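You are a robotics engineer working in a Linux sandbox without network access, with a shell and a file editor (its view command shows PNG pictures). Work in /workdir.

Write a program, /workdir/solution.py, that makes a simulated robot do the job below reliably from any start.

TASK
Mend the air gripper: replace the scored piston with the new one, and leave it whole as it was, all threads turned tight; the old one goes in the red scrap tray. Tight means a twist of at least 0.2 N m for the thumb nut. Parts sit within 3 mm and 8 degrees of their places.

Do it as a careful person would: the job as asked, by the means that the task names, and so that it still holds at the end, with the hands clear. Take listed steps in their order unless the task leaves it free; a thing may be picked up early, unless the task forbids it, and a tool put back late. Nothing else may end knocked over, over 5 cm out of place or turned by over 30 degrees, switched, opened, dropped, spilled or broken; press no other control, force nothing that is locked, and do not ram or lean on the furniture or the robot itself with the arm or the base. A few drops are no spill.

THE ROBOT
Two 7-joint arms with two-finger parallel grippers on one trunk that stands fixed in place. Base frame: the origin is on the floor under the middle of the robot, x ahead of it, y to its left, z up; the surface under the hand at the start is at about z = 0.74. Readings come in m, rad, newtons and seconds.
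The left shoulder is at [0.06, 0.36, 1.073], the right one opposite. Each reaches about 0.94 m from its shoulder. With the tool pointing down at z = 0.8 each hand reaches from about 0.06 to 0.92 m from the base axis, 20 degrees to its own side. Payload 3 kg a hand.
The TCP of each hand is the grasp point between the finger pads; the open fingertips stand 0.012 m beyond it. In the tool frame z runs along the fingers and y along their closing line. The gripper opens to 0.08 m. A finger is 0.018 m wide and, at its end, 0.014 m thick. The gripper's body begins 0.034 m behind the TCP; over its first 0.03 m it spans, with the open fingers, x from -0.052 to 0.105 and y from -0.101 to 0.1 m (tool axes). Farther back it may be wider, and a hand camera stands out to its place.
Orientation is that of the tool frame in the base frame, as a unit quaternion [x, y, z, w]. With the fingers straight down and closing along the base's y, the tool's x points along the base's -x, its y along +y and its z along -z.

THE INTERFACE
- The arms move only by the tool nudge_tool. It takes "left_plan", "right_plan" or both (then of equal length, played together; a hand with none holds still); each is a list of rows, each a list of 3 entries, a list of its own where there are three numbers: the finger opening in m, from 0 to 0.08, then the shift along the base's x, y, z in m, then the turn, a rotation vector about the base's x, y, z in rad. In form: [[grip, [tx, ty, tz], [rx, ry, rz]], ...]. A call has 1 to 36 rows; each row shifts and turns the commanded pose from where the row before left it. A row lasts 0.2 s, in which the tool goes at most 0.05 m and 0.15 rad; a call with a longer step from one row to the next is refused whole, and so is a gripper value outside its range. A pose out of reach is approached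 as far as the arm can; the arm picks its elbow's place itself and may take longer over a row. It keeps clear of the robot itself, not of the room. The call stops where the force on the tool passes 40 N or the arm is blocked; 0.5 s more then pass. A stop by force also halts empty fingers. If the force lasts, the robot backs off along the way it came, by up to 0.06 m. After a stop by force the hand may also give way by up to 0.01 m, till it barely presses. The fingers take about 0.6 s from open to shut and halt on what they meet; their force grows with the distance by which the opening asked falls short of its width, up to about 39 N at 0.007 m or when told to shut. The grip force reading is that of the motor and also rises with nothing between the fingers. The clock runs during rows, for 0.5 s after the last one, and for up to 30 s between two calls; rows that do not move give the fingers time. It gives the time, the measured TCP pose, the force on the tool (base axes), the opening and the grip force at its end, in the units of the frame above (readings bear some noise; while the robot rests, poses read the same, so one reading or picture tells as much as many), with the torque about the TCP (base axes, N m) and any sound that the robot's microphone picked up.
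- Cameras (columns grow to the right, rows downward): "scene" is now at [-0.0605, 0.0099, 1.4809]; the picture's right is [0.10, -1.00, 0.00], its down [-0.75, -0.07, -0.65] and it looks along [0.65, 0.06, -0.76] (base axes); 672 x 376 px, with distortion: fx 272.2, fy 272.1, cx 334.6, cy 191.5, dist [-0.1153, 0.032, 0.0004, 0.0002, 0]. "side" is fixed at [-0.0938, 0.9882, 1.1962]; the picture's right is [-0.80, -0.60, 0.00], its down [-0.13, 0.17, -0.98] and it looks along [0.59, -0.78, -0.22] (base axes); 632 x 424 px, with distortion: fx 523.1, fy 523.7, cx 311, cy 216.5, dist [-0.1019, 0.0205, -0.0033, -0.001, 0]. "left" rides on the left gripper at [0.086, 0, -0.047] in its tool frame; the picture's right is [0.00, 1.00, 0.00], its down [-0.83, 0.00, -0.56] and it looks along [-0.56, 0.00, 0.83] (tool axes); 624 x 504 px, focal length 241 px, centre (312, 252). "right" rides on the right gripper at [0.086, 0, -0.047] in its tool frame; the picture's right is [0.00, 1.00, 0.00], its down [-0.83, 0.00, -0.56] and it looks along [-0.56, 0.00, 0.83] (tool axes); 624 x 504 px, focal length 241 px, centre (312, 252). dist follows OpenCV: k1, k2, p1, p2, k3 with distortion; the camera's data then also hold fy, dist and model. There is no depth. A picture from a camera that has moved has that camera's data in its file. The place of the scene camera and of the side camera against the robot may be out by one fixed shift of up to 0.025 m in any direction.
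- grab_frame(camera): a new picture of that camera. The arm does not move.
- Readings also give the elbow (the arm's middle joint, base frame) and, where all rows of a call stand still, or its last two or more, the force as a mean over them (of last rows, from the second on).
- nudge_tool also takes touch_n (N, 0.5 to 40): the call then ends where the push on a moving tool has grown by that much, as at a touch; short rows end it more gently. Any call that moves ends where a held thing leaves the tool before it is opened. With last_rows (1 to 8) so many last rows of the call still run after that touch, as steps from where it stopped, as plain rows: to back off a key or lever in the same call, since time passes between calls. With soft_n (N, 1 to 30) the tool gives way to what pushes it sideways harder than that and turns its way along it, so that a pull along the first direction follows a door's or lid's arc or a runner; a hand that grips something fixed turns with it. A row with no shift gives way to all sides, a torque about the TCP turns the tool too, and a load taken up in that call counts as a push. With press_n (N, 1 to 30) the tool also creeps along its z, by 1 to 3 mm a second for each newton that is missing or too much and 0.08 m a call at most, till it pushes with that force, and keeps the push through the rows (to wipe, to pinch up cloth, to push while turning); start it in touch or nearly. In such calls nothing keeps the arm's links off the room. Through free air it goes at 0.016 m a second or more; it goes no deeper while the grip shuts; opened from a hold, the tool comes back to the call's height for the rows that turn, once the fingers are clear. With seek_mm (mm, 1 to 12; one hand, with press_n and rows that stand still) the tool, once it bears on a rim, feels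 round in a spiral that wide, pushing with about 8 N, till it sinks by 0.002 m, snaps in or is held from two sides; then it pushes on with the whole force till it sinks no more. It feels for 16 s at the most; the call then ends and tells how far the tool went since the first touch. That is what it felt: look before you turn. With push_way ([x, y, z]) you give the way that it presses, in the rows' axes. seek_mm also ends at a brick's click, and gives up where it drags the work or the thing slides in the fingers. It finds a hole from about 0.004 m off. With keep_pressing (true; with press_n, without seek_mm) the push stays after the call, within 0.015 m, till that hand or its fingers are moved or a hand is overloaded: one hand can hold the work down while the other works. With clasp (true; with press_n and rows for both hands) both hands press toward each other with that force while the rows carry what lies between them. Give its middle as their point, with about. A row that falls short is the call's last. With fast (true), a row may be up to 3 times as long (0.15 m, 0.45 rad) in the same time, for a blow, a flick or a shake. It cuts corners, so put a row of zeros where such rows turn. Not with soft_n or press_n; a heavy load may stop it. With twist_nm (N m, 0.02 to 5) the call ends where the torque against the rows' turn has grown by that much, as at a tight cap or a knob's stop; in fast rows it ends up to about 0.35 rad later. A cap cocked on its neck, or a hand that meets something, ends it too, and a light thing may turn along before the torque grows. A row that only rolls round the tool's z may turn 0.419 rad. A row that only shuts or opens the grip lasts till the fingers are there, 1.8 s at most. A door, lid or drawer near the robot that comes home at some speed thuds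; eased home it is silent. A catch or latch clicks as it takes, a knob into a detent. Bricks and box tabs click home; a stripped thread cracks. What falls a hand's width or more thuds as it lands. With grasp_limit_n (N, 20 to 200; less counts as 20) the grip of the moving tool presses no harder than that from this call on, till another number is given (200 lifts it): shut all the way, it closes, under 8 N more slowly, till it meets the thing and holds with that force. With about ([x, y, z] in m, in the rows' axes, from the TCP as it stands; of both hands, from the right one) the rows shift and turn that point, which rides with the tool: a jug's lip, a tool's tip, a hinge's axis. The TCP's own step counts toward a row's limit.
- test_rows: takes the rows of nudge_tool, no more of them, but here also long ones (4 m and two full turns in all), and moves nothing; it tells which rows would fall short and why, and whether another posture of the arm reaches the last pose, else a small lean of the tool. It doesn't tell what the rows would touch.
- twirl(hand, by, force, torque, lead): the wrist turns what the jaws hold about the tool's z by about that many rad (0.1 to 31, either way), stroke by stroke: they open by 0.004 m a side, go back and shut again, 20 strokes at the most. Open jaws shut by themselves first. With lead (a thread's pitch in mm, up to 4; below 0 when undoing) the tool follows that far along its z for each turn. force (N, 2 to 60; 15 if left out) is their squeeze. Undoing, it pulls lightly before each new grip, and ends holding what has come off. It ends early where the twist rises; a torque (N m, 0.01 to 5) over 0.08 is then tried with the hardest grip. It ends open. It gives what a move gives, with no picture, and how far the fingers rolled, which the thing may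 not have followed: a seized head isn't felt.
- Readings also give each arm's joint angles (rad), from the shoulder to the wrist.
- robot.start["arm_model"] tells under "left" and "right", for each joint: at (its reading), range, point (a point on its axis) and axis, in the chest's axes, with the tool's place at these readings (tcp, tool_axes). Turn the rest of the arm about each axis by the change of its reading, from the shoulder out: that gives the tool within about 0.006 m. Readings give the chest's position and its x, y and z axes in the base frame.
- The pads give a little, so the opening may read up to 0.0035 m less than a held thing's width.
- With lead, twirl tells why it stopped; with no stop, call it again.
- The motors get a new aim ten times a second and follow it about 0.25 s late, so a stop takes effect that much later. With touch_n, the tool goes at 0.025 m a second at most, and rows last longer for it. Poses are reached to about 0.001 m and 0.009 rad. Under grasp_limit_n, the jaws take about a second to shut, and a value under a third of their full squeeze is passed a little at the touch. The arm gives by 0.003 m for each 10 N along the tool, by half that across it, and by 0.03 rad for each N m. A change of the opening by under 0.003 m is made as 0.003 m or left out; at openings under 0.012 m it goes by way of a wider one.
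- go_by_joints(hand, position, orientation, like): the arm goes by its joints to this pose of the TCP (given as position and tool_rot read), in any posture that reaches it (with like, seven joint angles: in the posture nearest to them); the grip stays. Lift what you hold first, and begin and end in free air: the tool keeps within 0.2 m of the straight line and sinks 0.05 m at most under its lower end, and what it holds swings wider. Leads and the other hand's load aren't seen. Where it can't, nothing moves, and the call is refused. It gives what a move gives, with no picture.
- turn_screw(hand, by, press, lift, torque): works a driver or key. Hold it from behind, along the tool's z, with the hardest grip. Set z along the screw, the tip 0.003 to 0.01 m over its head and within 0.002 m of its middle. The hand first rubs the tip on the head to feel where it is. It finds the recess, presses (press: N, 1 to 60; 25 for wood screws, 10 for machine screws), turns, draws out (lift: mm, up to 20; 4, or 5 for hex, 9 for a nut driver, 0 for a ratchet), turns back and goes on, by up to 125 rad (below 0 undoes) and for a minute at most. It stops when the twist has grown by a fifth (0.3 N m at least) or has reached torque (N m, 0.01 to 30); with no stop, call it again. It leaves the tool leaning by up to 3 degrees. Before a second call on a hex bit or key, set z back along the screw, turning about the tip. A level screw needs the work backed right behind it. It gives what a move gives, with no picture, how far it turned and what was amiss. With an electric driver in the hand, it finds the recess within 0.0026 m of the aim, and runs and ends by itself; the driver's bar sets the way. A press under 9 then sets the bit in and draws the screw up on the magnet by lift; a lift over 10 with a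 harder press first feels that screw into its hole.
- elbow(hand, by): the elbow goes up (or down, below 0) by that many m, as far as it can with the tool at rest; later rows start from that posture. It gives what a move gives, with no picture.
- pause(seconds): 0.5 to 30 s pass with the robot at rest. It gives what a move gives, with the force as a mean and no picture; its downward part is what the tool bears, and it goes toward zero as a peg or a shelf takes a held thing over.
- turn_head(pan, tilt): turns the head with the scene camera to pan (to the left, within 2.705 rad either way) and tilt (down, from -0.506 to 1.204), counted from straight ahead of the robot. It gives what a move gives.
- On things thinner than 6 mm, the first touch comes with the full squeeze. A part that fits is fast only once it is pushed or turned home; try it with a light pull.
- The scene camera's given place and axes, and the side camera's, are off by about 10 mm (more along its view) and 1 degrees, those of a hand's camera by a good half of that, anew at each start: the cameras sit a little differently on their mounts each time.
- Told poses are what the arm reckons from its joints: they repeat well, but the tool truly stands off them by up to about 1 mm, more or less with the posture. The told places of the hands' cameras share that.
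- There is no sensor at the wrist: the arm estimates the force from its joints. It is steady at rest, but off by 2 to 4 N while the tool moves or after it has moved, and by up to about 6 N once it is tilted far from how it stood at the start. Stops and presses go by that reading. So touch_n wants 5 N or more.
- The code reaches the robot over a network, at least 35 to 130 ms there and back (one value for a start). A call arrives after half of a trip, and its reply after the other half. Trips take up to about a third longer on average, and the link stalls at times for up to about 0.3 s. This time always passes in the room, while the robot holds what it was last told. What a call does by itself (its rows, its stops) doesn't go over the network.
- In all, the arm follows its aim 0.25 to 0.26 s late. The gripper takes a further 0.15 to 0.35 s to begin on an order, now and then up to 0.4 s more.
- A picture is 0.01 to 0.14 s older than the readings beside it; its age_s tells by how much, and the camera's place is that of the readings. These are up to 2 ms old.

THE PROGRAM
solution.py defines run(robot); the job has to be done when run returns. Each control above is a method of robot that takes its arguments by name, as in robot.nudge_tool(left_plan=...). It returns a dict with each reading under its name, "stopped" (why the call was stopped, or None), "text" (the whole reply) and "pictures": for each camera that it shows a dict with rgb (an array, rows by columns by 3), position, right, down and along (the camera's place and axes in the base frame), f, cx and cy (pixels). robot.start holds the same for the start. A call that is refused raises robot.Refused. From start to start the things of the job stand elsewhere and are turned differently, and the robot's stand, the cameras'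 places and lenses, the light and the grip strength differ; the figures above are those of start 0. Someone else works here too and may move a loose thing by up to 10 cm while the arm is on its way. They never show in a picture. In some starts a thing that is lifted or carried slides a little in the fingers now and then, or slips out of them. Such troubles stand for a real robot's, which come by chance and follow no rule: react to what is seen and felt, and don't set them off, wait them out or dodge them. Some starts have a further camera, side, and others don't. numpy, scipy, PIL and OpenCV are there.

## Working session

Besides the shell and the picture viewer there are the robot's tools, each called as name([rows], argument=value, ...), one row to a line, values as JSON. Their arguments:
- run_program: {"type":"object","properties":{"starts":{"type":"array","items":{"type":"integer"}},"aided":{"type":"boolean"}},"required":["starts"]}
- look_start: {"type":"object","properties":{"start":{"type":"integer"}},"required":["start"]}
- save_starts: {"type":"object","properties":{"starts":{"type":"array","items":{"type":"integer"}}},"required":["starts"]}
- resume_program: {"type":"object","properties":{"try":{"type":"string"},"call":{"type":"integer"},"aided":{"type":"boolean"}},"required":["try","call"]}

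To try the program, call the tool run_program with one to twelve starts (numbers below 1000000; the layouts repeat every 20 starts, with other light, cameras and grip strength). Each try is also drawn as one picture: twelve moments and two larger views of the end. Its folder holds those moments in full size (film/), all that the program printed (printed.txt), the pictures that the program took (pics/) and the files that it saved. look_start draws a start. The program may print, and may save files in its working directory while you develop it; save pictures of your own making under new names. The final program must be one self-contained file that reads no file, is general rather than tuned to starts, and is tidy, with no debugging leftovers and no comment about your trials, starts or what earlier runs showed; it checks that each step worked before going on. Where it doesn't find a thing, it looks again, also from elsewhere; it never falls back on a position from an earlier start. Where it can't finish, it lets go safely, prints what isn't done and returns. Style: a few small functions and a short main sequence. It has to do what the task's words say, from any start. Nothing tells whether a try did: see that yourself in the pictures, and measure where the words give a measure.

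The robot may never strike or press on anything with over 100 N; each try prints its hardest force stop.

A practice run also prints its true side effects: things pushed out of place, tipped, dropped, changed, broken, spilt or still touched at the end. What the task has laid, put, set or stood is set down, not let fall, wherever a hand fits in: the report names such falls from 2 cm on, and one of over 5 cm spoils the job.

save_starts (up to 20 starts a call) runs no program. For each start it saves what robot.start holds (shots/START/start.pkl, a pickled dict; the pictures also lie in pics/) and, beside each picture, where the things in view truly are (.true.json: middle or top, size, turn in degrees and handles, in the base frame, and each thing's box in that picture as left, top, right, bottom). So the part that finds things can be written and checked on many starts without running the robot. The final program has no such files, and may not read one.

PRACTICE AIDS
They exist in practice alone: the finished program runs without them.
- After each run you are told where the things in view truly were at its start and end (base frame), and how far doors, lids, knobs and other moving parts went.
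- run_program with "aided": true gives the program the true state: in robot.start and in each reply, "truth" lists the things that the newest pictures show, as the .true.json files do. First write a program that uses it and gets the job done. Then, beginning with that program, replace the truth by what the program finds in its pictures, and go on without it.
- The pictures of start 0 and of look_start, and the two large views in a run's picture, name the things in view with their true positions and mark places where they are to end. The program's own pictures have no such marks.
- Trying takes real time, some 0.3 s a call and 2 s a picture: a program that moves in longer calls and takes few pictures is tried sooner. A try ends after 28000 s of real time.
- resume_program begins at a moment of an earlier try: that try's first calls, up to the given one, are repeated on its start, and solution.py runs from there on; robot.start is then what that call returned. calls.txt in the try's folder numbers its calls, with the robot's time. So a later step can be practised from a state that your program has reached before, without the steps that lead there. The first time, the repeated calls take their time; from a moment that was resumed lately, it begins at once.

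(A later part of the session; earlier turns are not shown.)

run_program(starts=[0,2,3,5,6,8,10,13,14,15,17,19], aided=true)

```text
start 0: the program crashed; ended at 4 s after 3 calls; force stops 0; side effects: none; picture: runs/010_start0/film.png
truly, at the start (base frame, m): new piston middle [0.652, 0.164, 0.77], turned 118.0 degrees; guide plate middle [0.57, 0.15, 0.813], turned -90.0 degrees; brass wedge middle [0.57, 0.15, 0.82], turned -90.0 degrees; gripper jaw middle [0.57, 0.119, 0.847], turned -90.0 degrees; gripper jaw middle [0.57, 0.181, 0.847], turned 90.0 degrees; cover plate middle [0.57, 0.15, 0.834], turned -90.0 degrees; thumb nut middle [0.57, 0.22, 0.848], turned -90.0 degrees; thumb nut middle [0.57, 0.08, 0.848], turned -90.0 degrees; scrap top [0.56, -0.19, 0.744], turned -90.0 degrees; red scrap tray middle [0.56, -0.19, 0.757], turned -90.0 degrees
truly, at the end (base frame, m): new piston middle [0.652, 0.164, 0.77], turned 118.0 degrees; guide plate middle [0.57, 0.15, 0.813], turned -90.0 degrees; brass wedge middle [0.57, 0.15, 0.82], turned -90.0 degrees; gripper jaw middle [0.57, 0.119, 0.847], turned -90.0 degrees; gripper jaw middle [0.57, 0.181, 0.847], turned 90.0 degrees; cover plate middle [0.57, 0.15, 0.834], turned -90.0 degrees; thumb nut middle [0.57, 0.22, 0.848], turned -90.0 degrees; thumb nut middle [0.57, 0.08, 0.848], turned -90.0 degrees; scrap top [0.56, -0.19, 0.744], turned -90.0 degrees
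Traceback (most recent call last):
  File "solution.py", line 185, in run
    try: job(robot)
         ~~~^^^^^^^
  File "solution.py", line 191, in job
    L.go([0.45,0.15,1.12],yawed(0,15),free=True); pv=L.pic('survey')
                                                     ~~~~~^^^^^^^^^^
  File "solution.py", line 58, in pic
    rep=s.r.grab_frame(camera=cam); s.sync(rep)
                                    ~~~~~~^^^^^
  File "solution.py", line 23, in sync
    s.p = np.array(rep[s.n+'_position']); s.R = Rot.from_quat(rep[s.n+'_tool_rot']).as_matrix()
                   ~~~^^^^^^^^^^^^^^^^^
KeyError: 'left_position'

start 2: the program crashed; ended at 5 s after 3 calls; force stops 0; side effects: none; picture: runs/010_start2/film.png
truly, at the start (base frame, m): new piston middle [0.527, 0.127, 0.77], turned -173.0 degrees; guide plate middle [0.67, 0.15, 0.813], turned -90.0 degrees; brass wedge middle [0.67, 0.15, 0.82], turned -90.0 degrees; gripper jaw middle [0.67, 0.119, 0.847], turned -90.0 degrees; gripper jaw middle [0.67, 0.18, 0.847], turned 90.0 degrees; cover plate middle [0.67, 0.15, 0.834], turned -90.0 degrees; thumb nut middle [0.67, 0.22, 0.848], turned -90.0 degrees; thumb nut middle [0.67, 0.08, 0.848], turned -90.0 degrees; scrap top [0.66, -0.19, 0.744], turned -90.0 degrees; red scrap tray middle [0.66, -0.19, 0.757], turned -90.0 degrees
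truly, at the end (base frame, m): new piston middle [0.527, 0.127, 0.77], turned -173.0 degrees; guide plate middle [0.67, 0.15, 0.813], turned -90.0 degrees; brass wedge middle [0.67, 0.15, 0.82], turned -90.0 degrees; gripper jaw middle [0.67, 0.119, 0.847], turned -90.0 degrees; gripper jaw middle [0.67, 0.18, 0.847], turned 90.0 degrees; cover plate middle [0.67, 0.15, 0.834], turned -90.0 degrees; thumb nut middle [0.67, 0.22, 0.848], turned -90.0 degrees; thumb nut middle [0.67, 0.08, 0.848], turned -90.0 degrees; scrap top [0.66, -0.19, 0.744], turned -90.0 degrees
Traceback (most recent call last):
  File "solution.py", line 185, in run
    try: job(robot)
         ~~~^^^^^^^
  File "solution.py", line 191, in job
    L.go([0.45,0.15,1.12],yawed(0,15),free=True); pv=L.pic('survey')
                                                     ~~~~~^^^^^^^^^^
  File "solution.py", line 58, in pic
    rep=s.r.grab_frame(camera=cam); s.sync(rep)
                                    ~~~~~~^^^^^
  File "solution.py", line 23, in sync
    s.p = np.array(rep[s.n+'_position']); s.R = Rot.from_quat(rep[s.n+'_tool_rot']).as_matrix()
                   ~~~^^^^^^^^^^^^^^^^^
KeyError: 'left_position'

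start 3: the program crashed; ended at 4 s after 3 calls; force stops 0; side effects: none; picture: runs/010_start3/film.png
truly, at the start (base frame, m): new piston middle [0.436, 0.134, 0.77], turned 161.0 degrees; guide plate middle [0.57, 0.15, 0.813], turned -90.0 degrees; brass wedge middle [0.57, 0.15, 0.82], turned -90.0 degrees; gripper jaw middle [0.57, 0.119, 0.847], turned -90.0 degrees; gripper jaw middle [0.57, 0.18, 0.847], turned 90.0 degrees; cover plate middle [0.57, 0.15, 0.834], turned -90.0 degrees; thumb nut middle [0.57, 0.22, 0.848], turned -90.0 degrees; thumb nut middle [0.57, 0.08, 0.848], turned -90.0 degrees; scrap top [0.56, -0.19, 0.744], turned -90.0 degrees; red scrap tray middle [0.56, -0.19, 0.757], turned -90.0 degrees
truly, at the end (base frame, m): new piston middle [0.436, 0.134, 0.77], turned 161.0 degrees; guide plate middle [0.57, 0.15, 0.813], turned -90.0 degrees; brass wedge middle [0.57, 0.15, 0.82], turned -90.0 degrees; gripper jaw middle [0.57, 0.119, 0.847], turned -90.0 degrees; gripper jaw middle [0.57, 0.18, 0.847], turned 90.0 degrees; cover plate middle [0.57, 0.15, 0.834], turned -90.0 degrees; thumb nut middle [0.57, 0.22, 0.848], turned -90.0 degrees; thumb nut middle [0.57, 0.08, 0.848], turned -90.0 degrees; scrap top [0.56, -0.19, 0.744], turned -90.0 degrees
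Traceback (most recent call last):
  File "solution.py", line 185, in run
    try: job(robot)
         ~~~^^^^^^^
  File "solution.py", line 191, in job
    L.go([0.45,0.15,1.12],yawed(0,15),free=True); pv=L.pic('survey')
                                                     ~~~~~^^^^^^^^^^
  File "solution.py", line 58, in pic
    rep=s.r.grab_frame(camera=cam); s.sync(rep)
                                    ~~~~~~^^^^^
  File "solution.py", line 23, in sync
    s.p = np.array(rep[s.n+'_position']); s.R = Rot.from_quat(rep[s.n+'_tool_rot']).as_matrix()
                   ~~~^^^^^^^^^^^^^^^^^
KeyError: 'left_position'

start 5: the program crashed; ended at 3 s after 3 calls; force stops 0; side effects: none; picture: runs/010_start5/film.png
truly, at the start (base frame, m): new piston middle [0.617, 0.152, 0.77], turned -157.0 degrees; guide plate middle [0.62, 0.0, 0.813], turned -90.0 degrees; brass wedge middle [0.62, 0.0, 0.82], turned -90.0 degrees; gripper jaw middle [0.62, -0.031, 0.847], turned -90.0 degrees; gripper jaw middle [0.62, 0.03, 0.847], turned 90.0 degrees; cover plate middle [0.62, 0.0, 0.834], turned -90.0 degrees; thumb nut middle [0.62, 0.07, 0.848], turned -90.0 degrees; thumb nut middle [0.62, -0.07, 0.848], turned -90.0 degrees; scrap top [0.61, -0.34, 0.744], turned -90.0 degrees; red scrap tray middle [0.61, -0.34, 0.757], turned -90.0 degrees
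truly, at the end (base frame, m): new piston middle [0.617, 0.152, 0.77], turned -157.0 degrees; guide plate middle [0.62, 0.0, 0.813], turned -90.0 degrees; brass wedge middle [0.62, 0.0, 0.82], turned -90.0 degrees; gripper jaw middle [0.62, -0.031, 0.847], turned -90.0 degrees; gripper jaw middle [0.62, 0.03, 0.847], turned 90.0 degrees; cover plate middle [0.62, 0.0, 0.834], turned -90.0 degrees; thumb nut middle [0.62, 0.07, 0.848], turned -90.0 degrees; thumb nut middle [0.62, -0.07, 0.848], turned -90.0 degrees; scrap top [0.61, -0.34, 0.744], turned -90.0 degrees; red scrap tray middle [0.61, -0.34, 0.757], turned -90.0 degrees
Traceback (most recent call last):
  File "solution.py", line 185, in run
    try: job(robot)
         ~~~^^^^^^^
  File "solution.py", line 191, in job
    L.go([0.45,0.15,1.12],yawed(0,15),free=True); pv=L.pic('survey')
                                                     ~~~~~^^^^^^^^^^
  File "solution.py", line 58, in pic
    rep=s.r.grab_frame(camera=cam); s.sync(rep)
                                    ~~~~~~^^^^^
  File "solution.py", line 23, in sync
    s.p = np.array(rep[s.n+'_position']); s.R = Rot.from_quat(rep[s.n+'_tool_rot']).as_matrix()
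                   ~~~^^^^^^^^^^^^^^^^^
KeyError: 'left_position'

start 6: the program crashed; ended at 3 s after 3 calls; force stops 0; side effects: none; picture: runs/010_start6/film.png
truly, at the start (base frame, m): new piston middle [0.439, 0.031, 0.77], turned -68.0 degrees; guide plate middle [0.62, -0.05, 0.813], turned -90.0 degrees; brass wedge middle [0.62, -0.05, 0.82], turned -90.0 degrees; gripper jaw middle [0.62, -0.081, 0.847], turned -90.0 degrees; gripper jaw middle [0.62, -0.019, 0.847], turned 90.0 degrees; cover plate middle [0.62, -0.05, 0.834], turned -90.0 degrees; thumb nut middle [0.62, 0.02, 0.848], turned -90.0 degrees; thumb nut middle [0.62, -0.12, 0.848], turned -90.0 degrees; scrap top [0.61, -0.39, 0.744], turned -90.0 degrees; leaflet middle [0.787, -0.041, 0.873], turned -87.0 degrees; red scrap tray middle [0.61, -0.39, 0.757], turned -90.0 degrees
truly, at the end (base frame, m): new piston middle [0.439, 0.031, 0.77], turned -68.0 degrees; guide plate middle [0.62, -0.05, 0.813], turned -90.0 degrees; brass wedge middle [0.62, -0.05, 0.82], turned -90.0 degrees; gripper jaw middle [0.62, -0.081, 0.847], turned -90.0 degrees; gripper jaw middle [0.62, -0.019, 0.847], turned 90.0 degrees; cover plate middle [0.62, -0.05, 0.834], turned -90.0 degrees; thumb nut middle [0.62, 0.02, 0.848], turned -90.0 degrees; thumb nut middle [0.62, -0.12, 0.848], turned -90.0 degrees; scrap top [0.61, -0.39, 0.744], turned -90.0 degrees; red scrap tray middle [0.61, -0.39, 0.757], turned -90.0 degrees
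Traceback (most recent call last):
  File "solution.py", line 185, in run
    try: job(robot)
         ~~~^^^^^^^
  File "solution.py", line 191, in job
    L.go([0.45,0.15,1.12],yawed(0,15),free=True); pv=L.pic('survey')
                                                     ~~~~~^^^^^^^^^^
  File "solution.py", line 58, in pic
    rep=s.r.grab_frame(camera=cam); s.sync(rep)
                                    ~~~~~~^^^^^
  File "solution.py", line 23, in sync
    s.p = np.array(rep[s.n+'_position']); s.R = Rot.from_quat(rep[s.n+'_tool_rot']).as_matrix()
                   ~~~^^^^^^^^^^^^^^^^^
KeyError: 'left_position'

start 8: the program crashed; ended at 5 s after 3 calls; force stops 0; side effects: none; picture: runs/010_start8/film.png
truly, at the start (base frame, m): new piston middle [0.31, 0.248, 0.77], turned 90.0 degrees; guide plate middle [0.57, 0.0, 0.813], turned -90.0 degrees; brass wedge middle [0.57, 0.0, 0.82], turned -90.0 degrees; gripper jaw middle [0.57, -0.031, 0.847], turned -90.0 degrees; gripper jaw middle [0.57, 0.03, 0.847], turned 90.0 degrees; cover plate middle [0.57, 0.0, 0.834], turned -90.0 degrees; thumb nut middle [0.57, 0.07, 0.848], turned -90.0 degrees; thumb nut middle [0.57, -0.07, 0.848], turned -90.0 degrees; scrap top [0.56, -0.34, 0.744], turned -90.0 degrees; leaflet middle [0.809, 0.095, 0.873], turned -74.0 degrees; red scrap tray middle [0.56, -0.34, 0.757], turned -90.0 degrees
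truly, at the end (base frame, m): new piston middle [0.31, 0.248, 0.77], turned 90.0 degrees; guide plate middle [0.57, 0.0, 0.813], turned -90.0 degrees; brass wedge middle [0.57, 0.0, 0.82], turned -90.0 degrees; gripper jaw middle [0.57, -0.031, 0.847], turned -90.0 degrees; gripper jaw middle [0.57, 0.03, 0.847], turned 90.0 degrees; cover plate middle [0.57, 0.0, 0.834], turned -90.0 degrees; thumb nut middle [0.57, 0.07, 0.848], turned -90.0 degrees; thumb nut middle [0.57, -0.07, 0.848], turned -90.0 degrees; scrap top [0.56, -0.34, 0.744], turned -90.0 degrees; red scrap tray middle [0.56, -0.34, 0.757], turned -90.0 degrees
Traceback (most recent call last):
  File "solution.py", line 185, in run
    try: job(robot)
         ~~~^^^^^^^
  File "solution.py", line 191, in job
    L.go([0.45,0.15,1.12],yawed(0,15),free=True); pv=L.pic('survey')
                                                     ~~~~~^^^^^^^^^^
  File "solution.py", line 58, in pic
    rep=s.r.grab_frame(camera=cam); s.sync(rep)
                                    ~~~~~~^^^^^
  File "solution.py", line 23, in sync
    s.p = np.array(rep[s.n+'_position']); s.R = Rot.from_quat(rep[s.n+'_tool_rot']).as_matrix()
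                   ~~~^^^^^^^^^^^^^^^^^
KeyError: 'left_position'

start 10: the program crashed; ended at 4 s after 3 calls; force stops 0; side effects: none; picture: runs/010_start10/film.png
truly, at the start (base frame, m): new piston middle [0.572, 0.385, 0.77], turned -122.0 degrees; guide plate middle [0.57, 0.1, 0.813], turned -90.0 degrees; brass wedge middle [0.57, 0.1, 0.82], turned -90.0 degrees; gripper jaw middle [0.57, 0.069, 0.847], turned -90.0 degrees; gripper jaw middle [0.57, 0.13, 0.847], turned 90.0 degrees; cover plate middle [0.57, 0.1, 0.834], turned -90.0 degrees; thumb nut middle [0.57, 0.17, 0.848], turned -90.0 degrees; thumb nut middle [0.57, 0.03, 0.848], turned -90.0 degrees; scrap top [0.56, -0.24, 0.744], turned -90.0 degrees; red scrap tray middle [0.56, -0.24, 0.757], turned -90.0 degrees
truly, at the end (base frame, m): new piston middle [0.572, 0.385, 0.77], turned -122.0 degrees; guide plate middle [0.57, 0.1, 0.813], turned -90.0 degrees; brass wedge middle [0.57, 0.1, 0.82], turned -90.0 degrees; gripper jaw middle [0.57, 0.069, 0.847], turned -90.0 degrees; gripper jaw middle [0.57, 0.13, 0.847], turned 90.0 degrees; cover plate middle [0.57, 0.1, 0.834], turned -90.0 degrees; thumb nut middle [0.57, 0.17, 0.848], turned -90.0 degrees; thumb nut middle [0.57, 0.03, 0.848], turned -90.0 degrees; scrap top [0.56, -0.24, 0.744], turned -90.0 degrees
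Traceback (most recent call last):
  File "solution.py", line 185, in run
    try: job(robot)
         ~~~^^^^^^^
  File "solution.py", line 191, in job
    L.go([0.45,0.15,1.12],yawed(0,15),free=True); pv=L.pic('survey')
                                                     ~~~~~^^^^^^^^^^
  File "solution.py", line 58, in pic
    rep=s.r.grab_frame(camera=cam); s.sync(rep)
                                    ~~~~~~^^^^^
  File "solution.py", line 23, in sync
    s.p = np.array(rep[s.n+'_position']); s.R = Rot.from_quat(rep[s.n+'_tool_rot']).as_matrix()
                   ~~~^^^^^^^^^^^^^^^^^
KeyError: 'left_position'

start 13: the program crashed; ended at 4 s after 3 calls; force stops 0; side effects: none; picture: runs/010_start13/film.png
truly, at the start (base frame, m): new piston middle [0.544, 0.221, 0.77], turned -11.0 degrees; guide plate middle [0.62, 0.1, 0.813], turned -90.0 degrees; brass wedge middle [0.62, 0.1, 0.82], turned -90.0 degrees; gripper jaw middle [0.62, 0.069, 0.847], turned -90.0 degrees; gripper jaw middle [0.62, 0.131, 0.847], turned 90.0 degrees; cover plate middle [0.62, 0.1, 0.834], turned -90.0 degrees; thumb nut middle [0.62, 0.17, 0.848], turned -90.0 degrees; thumb nut middle [0.62, 0.03, 0.848], turned -90.0 degrees; scrap top [0.61, -0.24, 0.744], turned -90.0 degrees; red scrap tray middle [0.61, -0.24, 0.757], turned -90.0 degrees
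truly, at the end (base frame, m): new piston middle [0.544, 0.221, 0.77], turned -11.0 degrees; guide plate middle [0.62, 0.1, 0.813], turned -90.0 degrees; brass wedge middle [0.62, 0.1, 0.82], turned -90.0 degrees; gripper jaw middle [0.62, 0.069, 0.847], turned -90.0 degrees; gripper jaw middle [0.62, 0.131, 0.847], turned 90.0 degrees; cover plate middle [0.62, 0.1, 0.834], turned -90.0 degrees; thumb nut middle [0.62, 0.17, 0.848], turned -90.0 degrees; thumb nut middle [0.62, 0.03, 0.848], turned -90.0 degrees; scrap top [0.61, -0.24, 0.744], turned -90.0 degrees
Traceback (most recent call last):
  File "solution.py", line 185, in run
    try: job(robot)
         ~~~^^^^^^^
  File "solution.py", line 191, in job
    L.go([0.45,0.15,1.12],yawed(0,15),free=True); pv=L.pic('survey')
                                                     ~~~~~^^^^^^^^^^
  File "solution.py", line 58, in pic
    rep=s.r.grab_frame(camera=cam); s.sync(rep)
                                    ~~~~~~^^^^^
  File "solution.py", line 23, in sync
    s.p = np.array(rep[s.n+'_position']); s.R = Rot.from_quat(rep[s.n+'_tool_rot']).as_matrix()
                   ~~~^^^^^^^^^^^^^^^^^
KeyError: 'left_position'

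start 14: the program crashed; ended at 4 s after 3 calls; force stops 0; side effects: none; picture: runs/010_start14/film.png
truly, at the start (base frame, m): new piston middle [0.667, 0.109, 0.77], turned -148.0 degrees; guide plate middle [0.57, 0.15, 0.813], turned -90.0 degrees; brass wedge middle [0.57, 0.15, 0.82], turned -90.0 degrees; gripper jaw middle [0.57, 0.119, 0.847], turned -90.0 degrees; gripper jaw middle [0.57, 0.18, 0.847], turned 90.0 degrees; cover plate middle [0.57, 0.15, 0.834], turned -90.0 degrees; thumb nut middle [0.57, 0.22, 0.848], turned -90.0 degrees; thumb nut middle [0.57, 0.08, 0.848], turned -90.0 degrees; scrap top [0.56, -0.19, 0.744], turned -90.0 degrees; red scrap tray middle [0.56, -0.19, 0.757], turned -90.0 degrees
truly, at the end (base frame, m): new piston middle [0.667, 0.109, 0.77], turned -148.0 degrees; guide plate middle [0.57, 0.15, 0.813], turned -90.0 degrees; brass wedge middle [0.57, 0.15, 0.82], turned -90.0 degrees; gripper jaw middle [0.57, 0.119, 0.847], turned -90.0 degrees; gripper jaw middle [0.57, 0.18, 0.847], turned 90.0 degrees; cover plate middle [0.57, 0.15, 0.834], turned -90.0 degrees; thumb nut middle [0.57, 0.22, 0.848], turned -90.0 degrees; thumb nut middle [0.57, 0.08, 0.848], turned -90.0 degrees; scrap top [0.56, -0.19, 0.744], turned -90.0 degrees
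Traceback (most recent call last):
  File "solution.py", line 185, in run
    try: job(robot)
         ~~~^^^^^^^
  File "solution.py", line 191, in job
    L.go([0.45,0.15,1.12],yawed(0,15),free=True); pv=L.pic('survey')
                                                     ~~~~~^^^^^^^^^^
  File "solution.py", line 58, in pic
    rep=s.r.grab_frame(camera=cam); s.sync(rep)
                                    ~~~~~~^^^^^
  File "solution.py", line 23, in sync
    s.p = np.array(rep[s.n+'_position']); s.R = Rot.from_quat(rep[s.n+'_tool_rot']).as_matrix()
                   ~~~^^^^^^^^^^^^^^^^^
KeyError: 'left_position'

start 15: the program crashed; ended at 4 s after 3 calls; force stops 0; side effects: none; picture: runs/010_start15/film.png
truly, at the start (base frame, m): new piston middle [0.422, 0.058, 0.77], turned 113.0 degrees; guide plate middle [0.57, 0.05, 0.813], turned -90.0 degrees; brass wedge middle [0.57, 0.05, 0.82], turned -90.0 degrees; gripper jaw middle [0.57, 0.019, 0.847], turned -90.0 degrees; gripper jaw middle [0.57, 0.08, 0.847], turned 90.0 degrees; cover plate middle [0.57, 0.05, 0.834], turned -90.0 degrees; thumb nut middle [0.57, 0.12, 0.848], turned -90.0 degrees; thumb nut middle [0.57, -0.02, 0.848], turned -90.0 degrees; scrap top [0.56, -0.29, 0.744], turned -90.0 degrees; leaflet middle [0.781, 0.136, 0.873], turned -106.0 degrees; red scrap tray middle [0.56, -0.29, 0.757], turned -90.0 degrees
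truly, at the end (base frame, m): new piston middle [0.422, 0.058, 0.77], turned 113.0 degrees; guide plate middle [0.57, 0.05, 0.813], turned -90.0 degrees; brass wedge middle [0.57, 0.05, 0.82], turned -90.0 degrees; gripper jaw middle [0.57, 0.019, 0.847], turned -90.0 degrees; gripper jaw middle [0.57, 0.08, 0.847], turned 90.0 degrees; cover plate middle [0.57, 0.05, 0.834], turned -90.0 degrees; thumb nut middle [0.57, 0.12, 0.848], turned -90.0 degrees; thumb nut middle [0.57, -0.02, 0.848], turned -90.0 degrees; scrap top [0.56, -0.29, 0.744], turned -90.0 degrees; red scrap tray middle [0.56, -0.29, 0.757], turned -90.0 degrees; leaflet middle [0.781, 0.136, 0.873], turned -106.0 degrees
Traceback (most recent call last):
  File "solution.py", line 185, in run
    try: job(robot)
         ~~~^^^^^^^
  File "solution.py", line 191, in job
    L.go([0.45,0.15,1.12],yawed(0,15),free=True); pv=L.pic('survey')
                                                     ~~~~~^^^^^^^^^^
  File "solution.py", line 58, in pic
    rep=s.r.grab_frame(camera=cam); s.sync(rep)
                                    ~~~~~~^^^^^
  File "solution.py", line 23, in sync
    s.p = np.array(rep[s.n+'_position']); s.R = Rot.from_quat(rep[s.n+'_tool_rot']).as_matrix()
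                   ~~~^^^^^^^^^^^^^^^^^
KeyError: 'left_position'

start 17: the program crashed; ended at 3 s after 3 calls; force stops 0; side effects: none; picture: runs/010_start17/film.png
truly, at the start (base frame, m): new piston middle [0.387, 0.052, 0.77], turned -118.0 degrees; guide plate middle [0.57, -0.05, 0.813], turned -90.0 degrees; brass wedge middle [0.57, -0.05, 0.82], turned -90.0 degrees; gripper jaw middle [0.57, -0.081, 0.847], turned -90.0 degrees; gripper jaw middle [0.57, -0.019, 0.847], turned 90.0 degrees; cover plate middle [0.57, -0.05, 0.834], turned -90.0 degrees; thumb nut middle [0.57, 0.02, 0.848], turned -90.0 degrees; thumb nut middle [0.57, -0.12, 0.848], turned -90.0 degrees; scrap top [0.56, -0.39, 0.744], turned -90.0 degrees; red scrap tray middle [0.56, -0.39, 0.757], turned -90.0 degrees; leaflet middle [0.748, -0.051, 0.873], turned -95.0 degrees
truly, at the end (base frame, m): new piston middle [0.387, 0.052, 0.77], turned -118.0 degrees; guide plate middle [0.57, -0.05, 0.813], turned -90.0 degrees; brass wedge middle [0.57, -0.05, 0.82], turned -90.0 degrees; gripper jaw middle [0.57, -0.081, 0.847], turned -90.0 degrees; gripper jaw middle [0.57, -0.019, 0.847], turned 90.0 degrees; cover plate middle [0.57, -0.05, 0.834], turned -90.0 degrees; thumb nut middle [0.57, 0.02, 0.848], turned -90.0 degrees; thumb nut middle [0.57, -0.12, 0.848], turned -90.0 degrees; scrap top [0.56, -0.39, 0.744], turned -90.0 degrees; red scrap tray middle [0.56, -0.39, 0.757], turned -90.0 degrees
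Traceback (most recent call last):
  File "solution.py", line 185, in run
    try: job(robot)
         ~~~^^^^^^^
  File "solution.py", line 191, in job
    L.go([0.45,0.15,1.12],yawed(0,15),free=True); pv=L.pic('survey')
                                                     ~~~~~^^^^^^^^^^
  File "solution.py", line 58, in pic
    rep=s.r.grab_frame(camera=cam); s.sync(rep)
                                    ~~~~~~^^^^^
  File "solution.py", line 23, in sync
    s.p = np.array(rep[s.n+'_position']); s.R = Rot.from_quat(rep[s.n+'_tool_rot']).as_matrix()
                   ~~~^^^^^^^^^^^^^^^^^
KeyError: 'left_position'

start 19: the program crashed; ended at 5 s after 3 calls; force stops 0; side effects: none; picture: runs/010_start19/film.png
truly, at the start (base frame, m): new piston middle [0.633, 0.198, 0.77], turned 156.0 degrees; guide plate middle [0.57, 0.05, 0.813], turned -90.0 degrees; brass wedge middle [0.57, 0.05, 0.82], turned -90.0 degrees; gripper jaw middle [0.57, 0.019, 0.847], turned -90.0 degrees; gripper jaw middle [0.57, 0.08, 0.847], turned 90.0 degrees; cover plate middle [0.57, 0.05, 0.834], turned -90.0 degrees; thumb nut middle [0.57, 0.12, 0.848], turned -90.0 degrees; thumb nut middle [0.57, -0.02, 0.848], turned -90.0 degrees; scrap top [0.56, -0.29, 0.744], turned -90.0 degrees; leaflet middle [0.868, -0.028, 0.873], turned -89.0 degrees; red scrap tray middle [0.56, -0.29, 0.757], turned -90.0 degrees
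truly, at the end (base frame, m): new piston middle [0.633, 0.198, 0.77], turned 156.0 degrees; guide plate middle [0.57, 0.05, 0.813], turned -90.0 degrees; brass wedge middle [0.57, 0.05, 0.82], turned -90.0 degrees; gripper jaw middle [0.57, 0.019, 0.847], turned -90.0 degrees; gripper jaw middle [0.57, 0.08, 0.847], turned 90.0 degrees; cover plate middle [0.57, 0.05, 0.834], turned -90.0 degrees; thumb nut middle [0.57, 0.12, 0.848], turned -90.0 degrees; thumb nut middle [0.57, -0.02, 0.848], turned -90.0 degrees; scrap top [0.56, -0.29, 0.744], turned -90.0 degrees; red scrap tray middle [0.56, -0.29, 0.757], turned -90.0 degrees
Traceback (most recent call last):
  File "solution.py", line 185, in run
    try: job(robot)
         ~~~^^^^^^^
  File "solution.py", line 191, in job
    L.go([0.45,0.15,1.12],yawed(0,15),free=True); pv=L.pic('survey')
                                                     ~~~~~^^^^^^^^^^
  File "solution.py", line 58, in pic
    rep=s.r.grab_frame(camera=cam); s.sync(rep)
                                    ~~~~~~^^^^^
  File "solution.py", line 23, in sync
    s.p = np.array(rep[s.n+'_position']); s.R = Rot.from_quat(rep[s.n+'_tool_rot']).as_matrix()
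                   ~~~^^^^^^^^^^^^^^^^^
KeyError: 'left_position'
```

```bash
cd /workdir; for d in runs/010*; do echo "== $d $(tail -1 $d/log.txt)"; grep -E '!!!!|ABORT|heard|passed its|left the tool' $d/log.txt | cut -c1-220; grep "short by" $d/log.txt | awk '{printf "%s ",$3}'; echo; done
```

```text
== runs/010_start0 [go] t=4.3 p=[450.1 149.9 1120.6] e=[0.1 -0.1 0.6] rv=[0.1 14.9 -0.1] F=[-0.2 1.4 1.5] M=[-0.07 -0.04 0.06] gap=80.0 gf=0.0 

== runs/010_start10 [go] t=4.0 p=[449.5 150.1 1119.5] e=[-0.5 0.1 -0.5] rv=[0.3 14.9 -0.1] F=[0.2 0.1 -1.8] M=[-0.09 0.10 -0.05] gap=80.0 gf=0.0 

== runs/010_start13 [go] t=3.9 p=[449.6 150.0 1119.9] e=[-0.4 0.0 -0.1] rv=[0.1 15.1 -0.1] F=[-0.4 -0.4 -0.7] M=[-0.04 -0.06 0.11] gap=80.0 gf=0.1 

== runs/010_start14 [go] t=3.8 p=[449.9 150.6 1119.9] e=[-0.1 0.6 -0.1] rv=[0.2 14.7 0.2] F=[-0.8 1.7 -1.8] M=[-0.25 0.09 0.11] gap=79.9 gf=0.0 

== runs/010_start15 [go] t=3.7 p=[449.5 150.1 1120.2] e=[-0.5 0.1 0.2] rv=[0.1 14.8 0.1] F=[1.0 -1.6 0.2] M=[0.27 0.17 0.03] gap=80.0 gf=0.0 

== runs/010_start17 [go] t=2.7 p=[450.4 149.4 1120.2] e=[0.4 -0.6 0.2] rv=[0.0 14.6 0.1] F=[0.9 -0.9 0.4] M=[0.09 0.06 -0.07] gap=80.2 gf=0.0 

== runs/010_start19 [go] t=4.5 p=[449.5 150.8 1120.4] e=[-0.5 0.8 0.4] rv=[0.5 14.9 0.1] F=[0.5 0.6 -0.7] M=[0.08 0.11 0.06] gap=80.0 gf=0.1 

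== runs/010_start2 [go] t=5.0 p=[449.0 150.2 1120.1] e=[-1.0 0.2 0.1] rv=[0.0 15.1 0.0] F=[0.4 2.5 1.1] M=[-0.19 -0.06 0.12] gap=80.0 gf=0.0 

== runs/010_start3 [go] t=4.1 p=[449.7 149.2 1119.9] e=[-0.3 -0.8 -0.1] rv=[0.2 14.8 0.0] F=[-3.7 -0.3 1.5] M=[0.10 -0.41 0.03] gap=80.1 gf=0.2 

== runs/010_start5 [go] t=2.9 p=[449.8 149.5 1119.9] e=[-0.2 -0.5 -0.1] rv=[0.1 14.9 -0.1] F=[2.1 -0.8 1.1] M=[0.22 0.04 -0.23] gap=80.1 gf=0.1 

== runs/010_start6 [go] t=2.8 p=[449.6 150.3 1120.2] e=[-0.4 0.3 0.2] rv=[0.0 14.4 0.0] F=[0.3 -0.2 0.4] M=[0.12 0.10 -0.08] gap=80.1 gf=0.1 

== runs/010_start8 [go] t=5.2 p=[450.1 150.8 1119.7] e=[0.1 0.8 -0.3] rv=[-0.2 15.1 -0.1] F=[0.9 -0.3 0.2] M=[0.10 -0.09 0.02] gap=80.0 gf=0.2 
```

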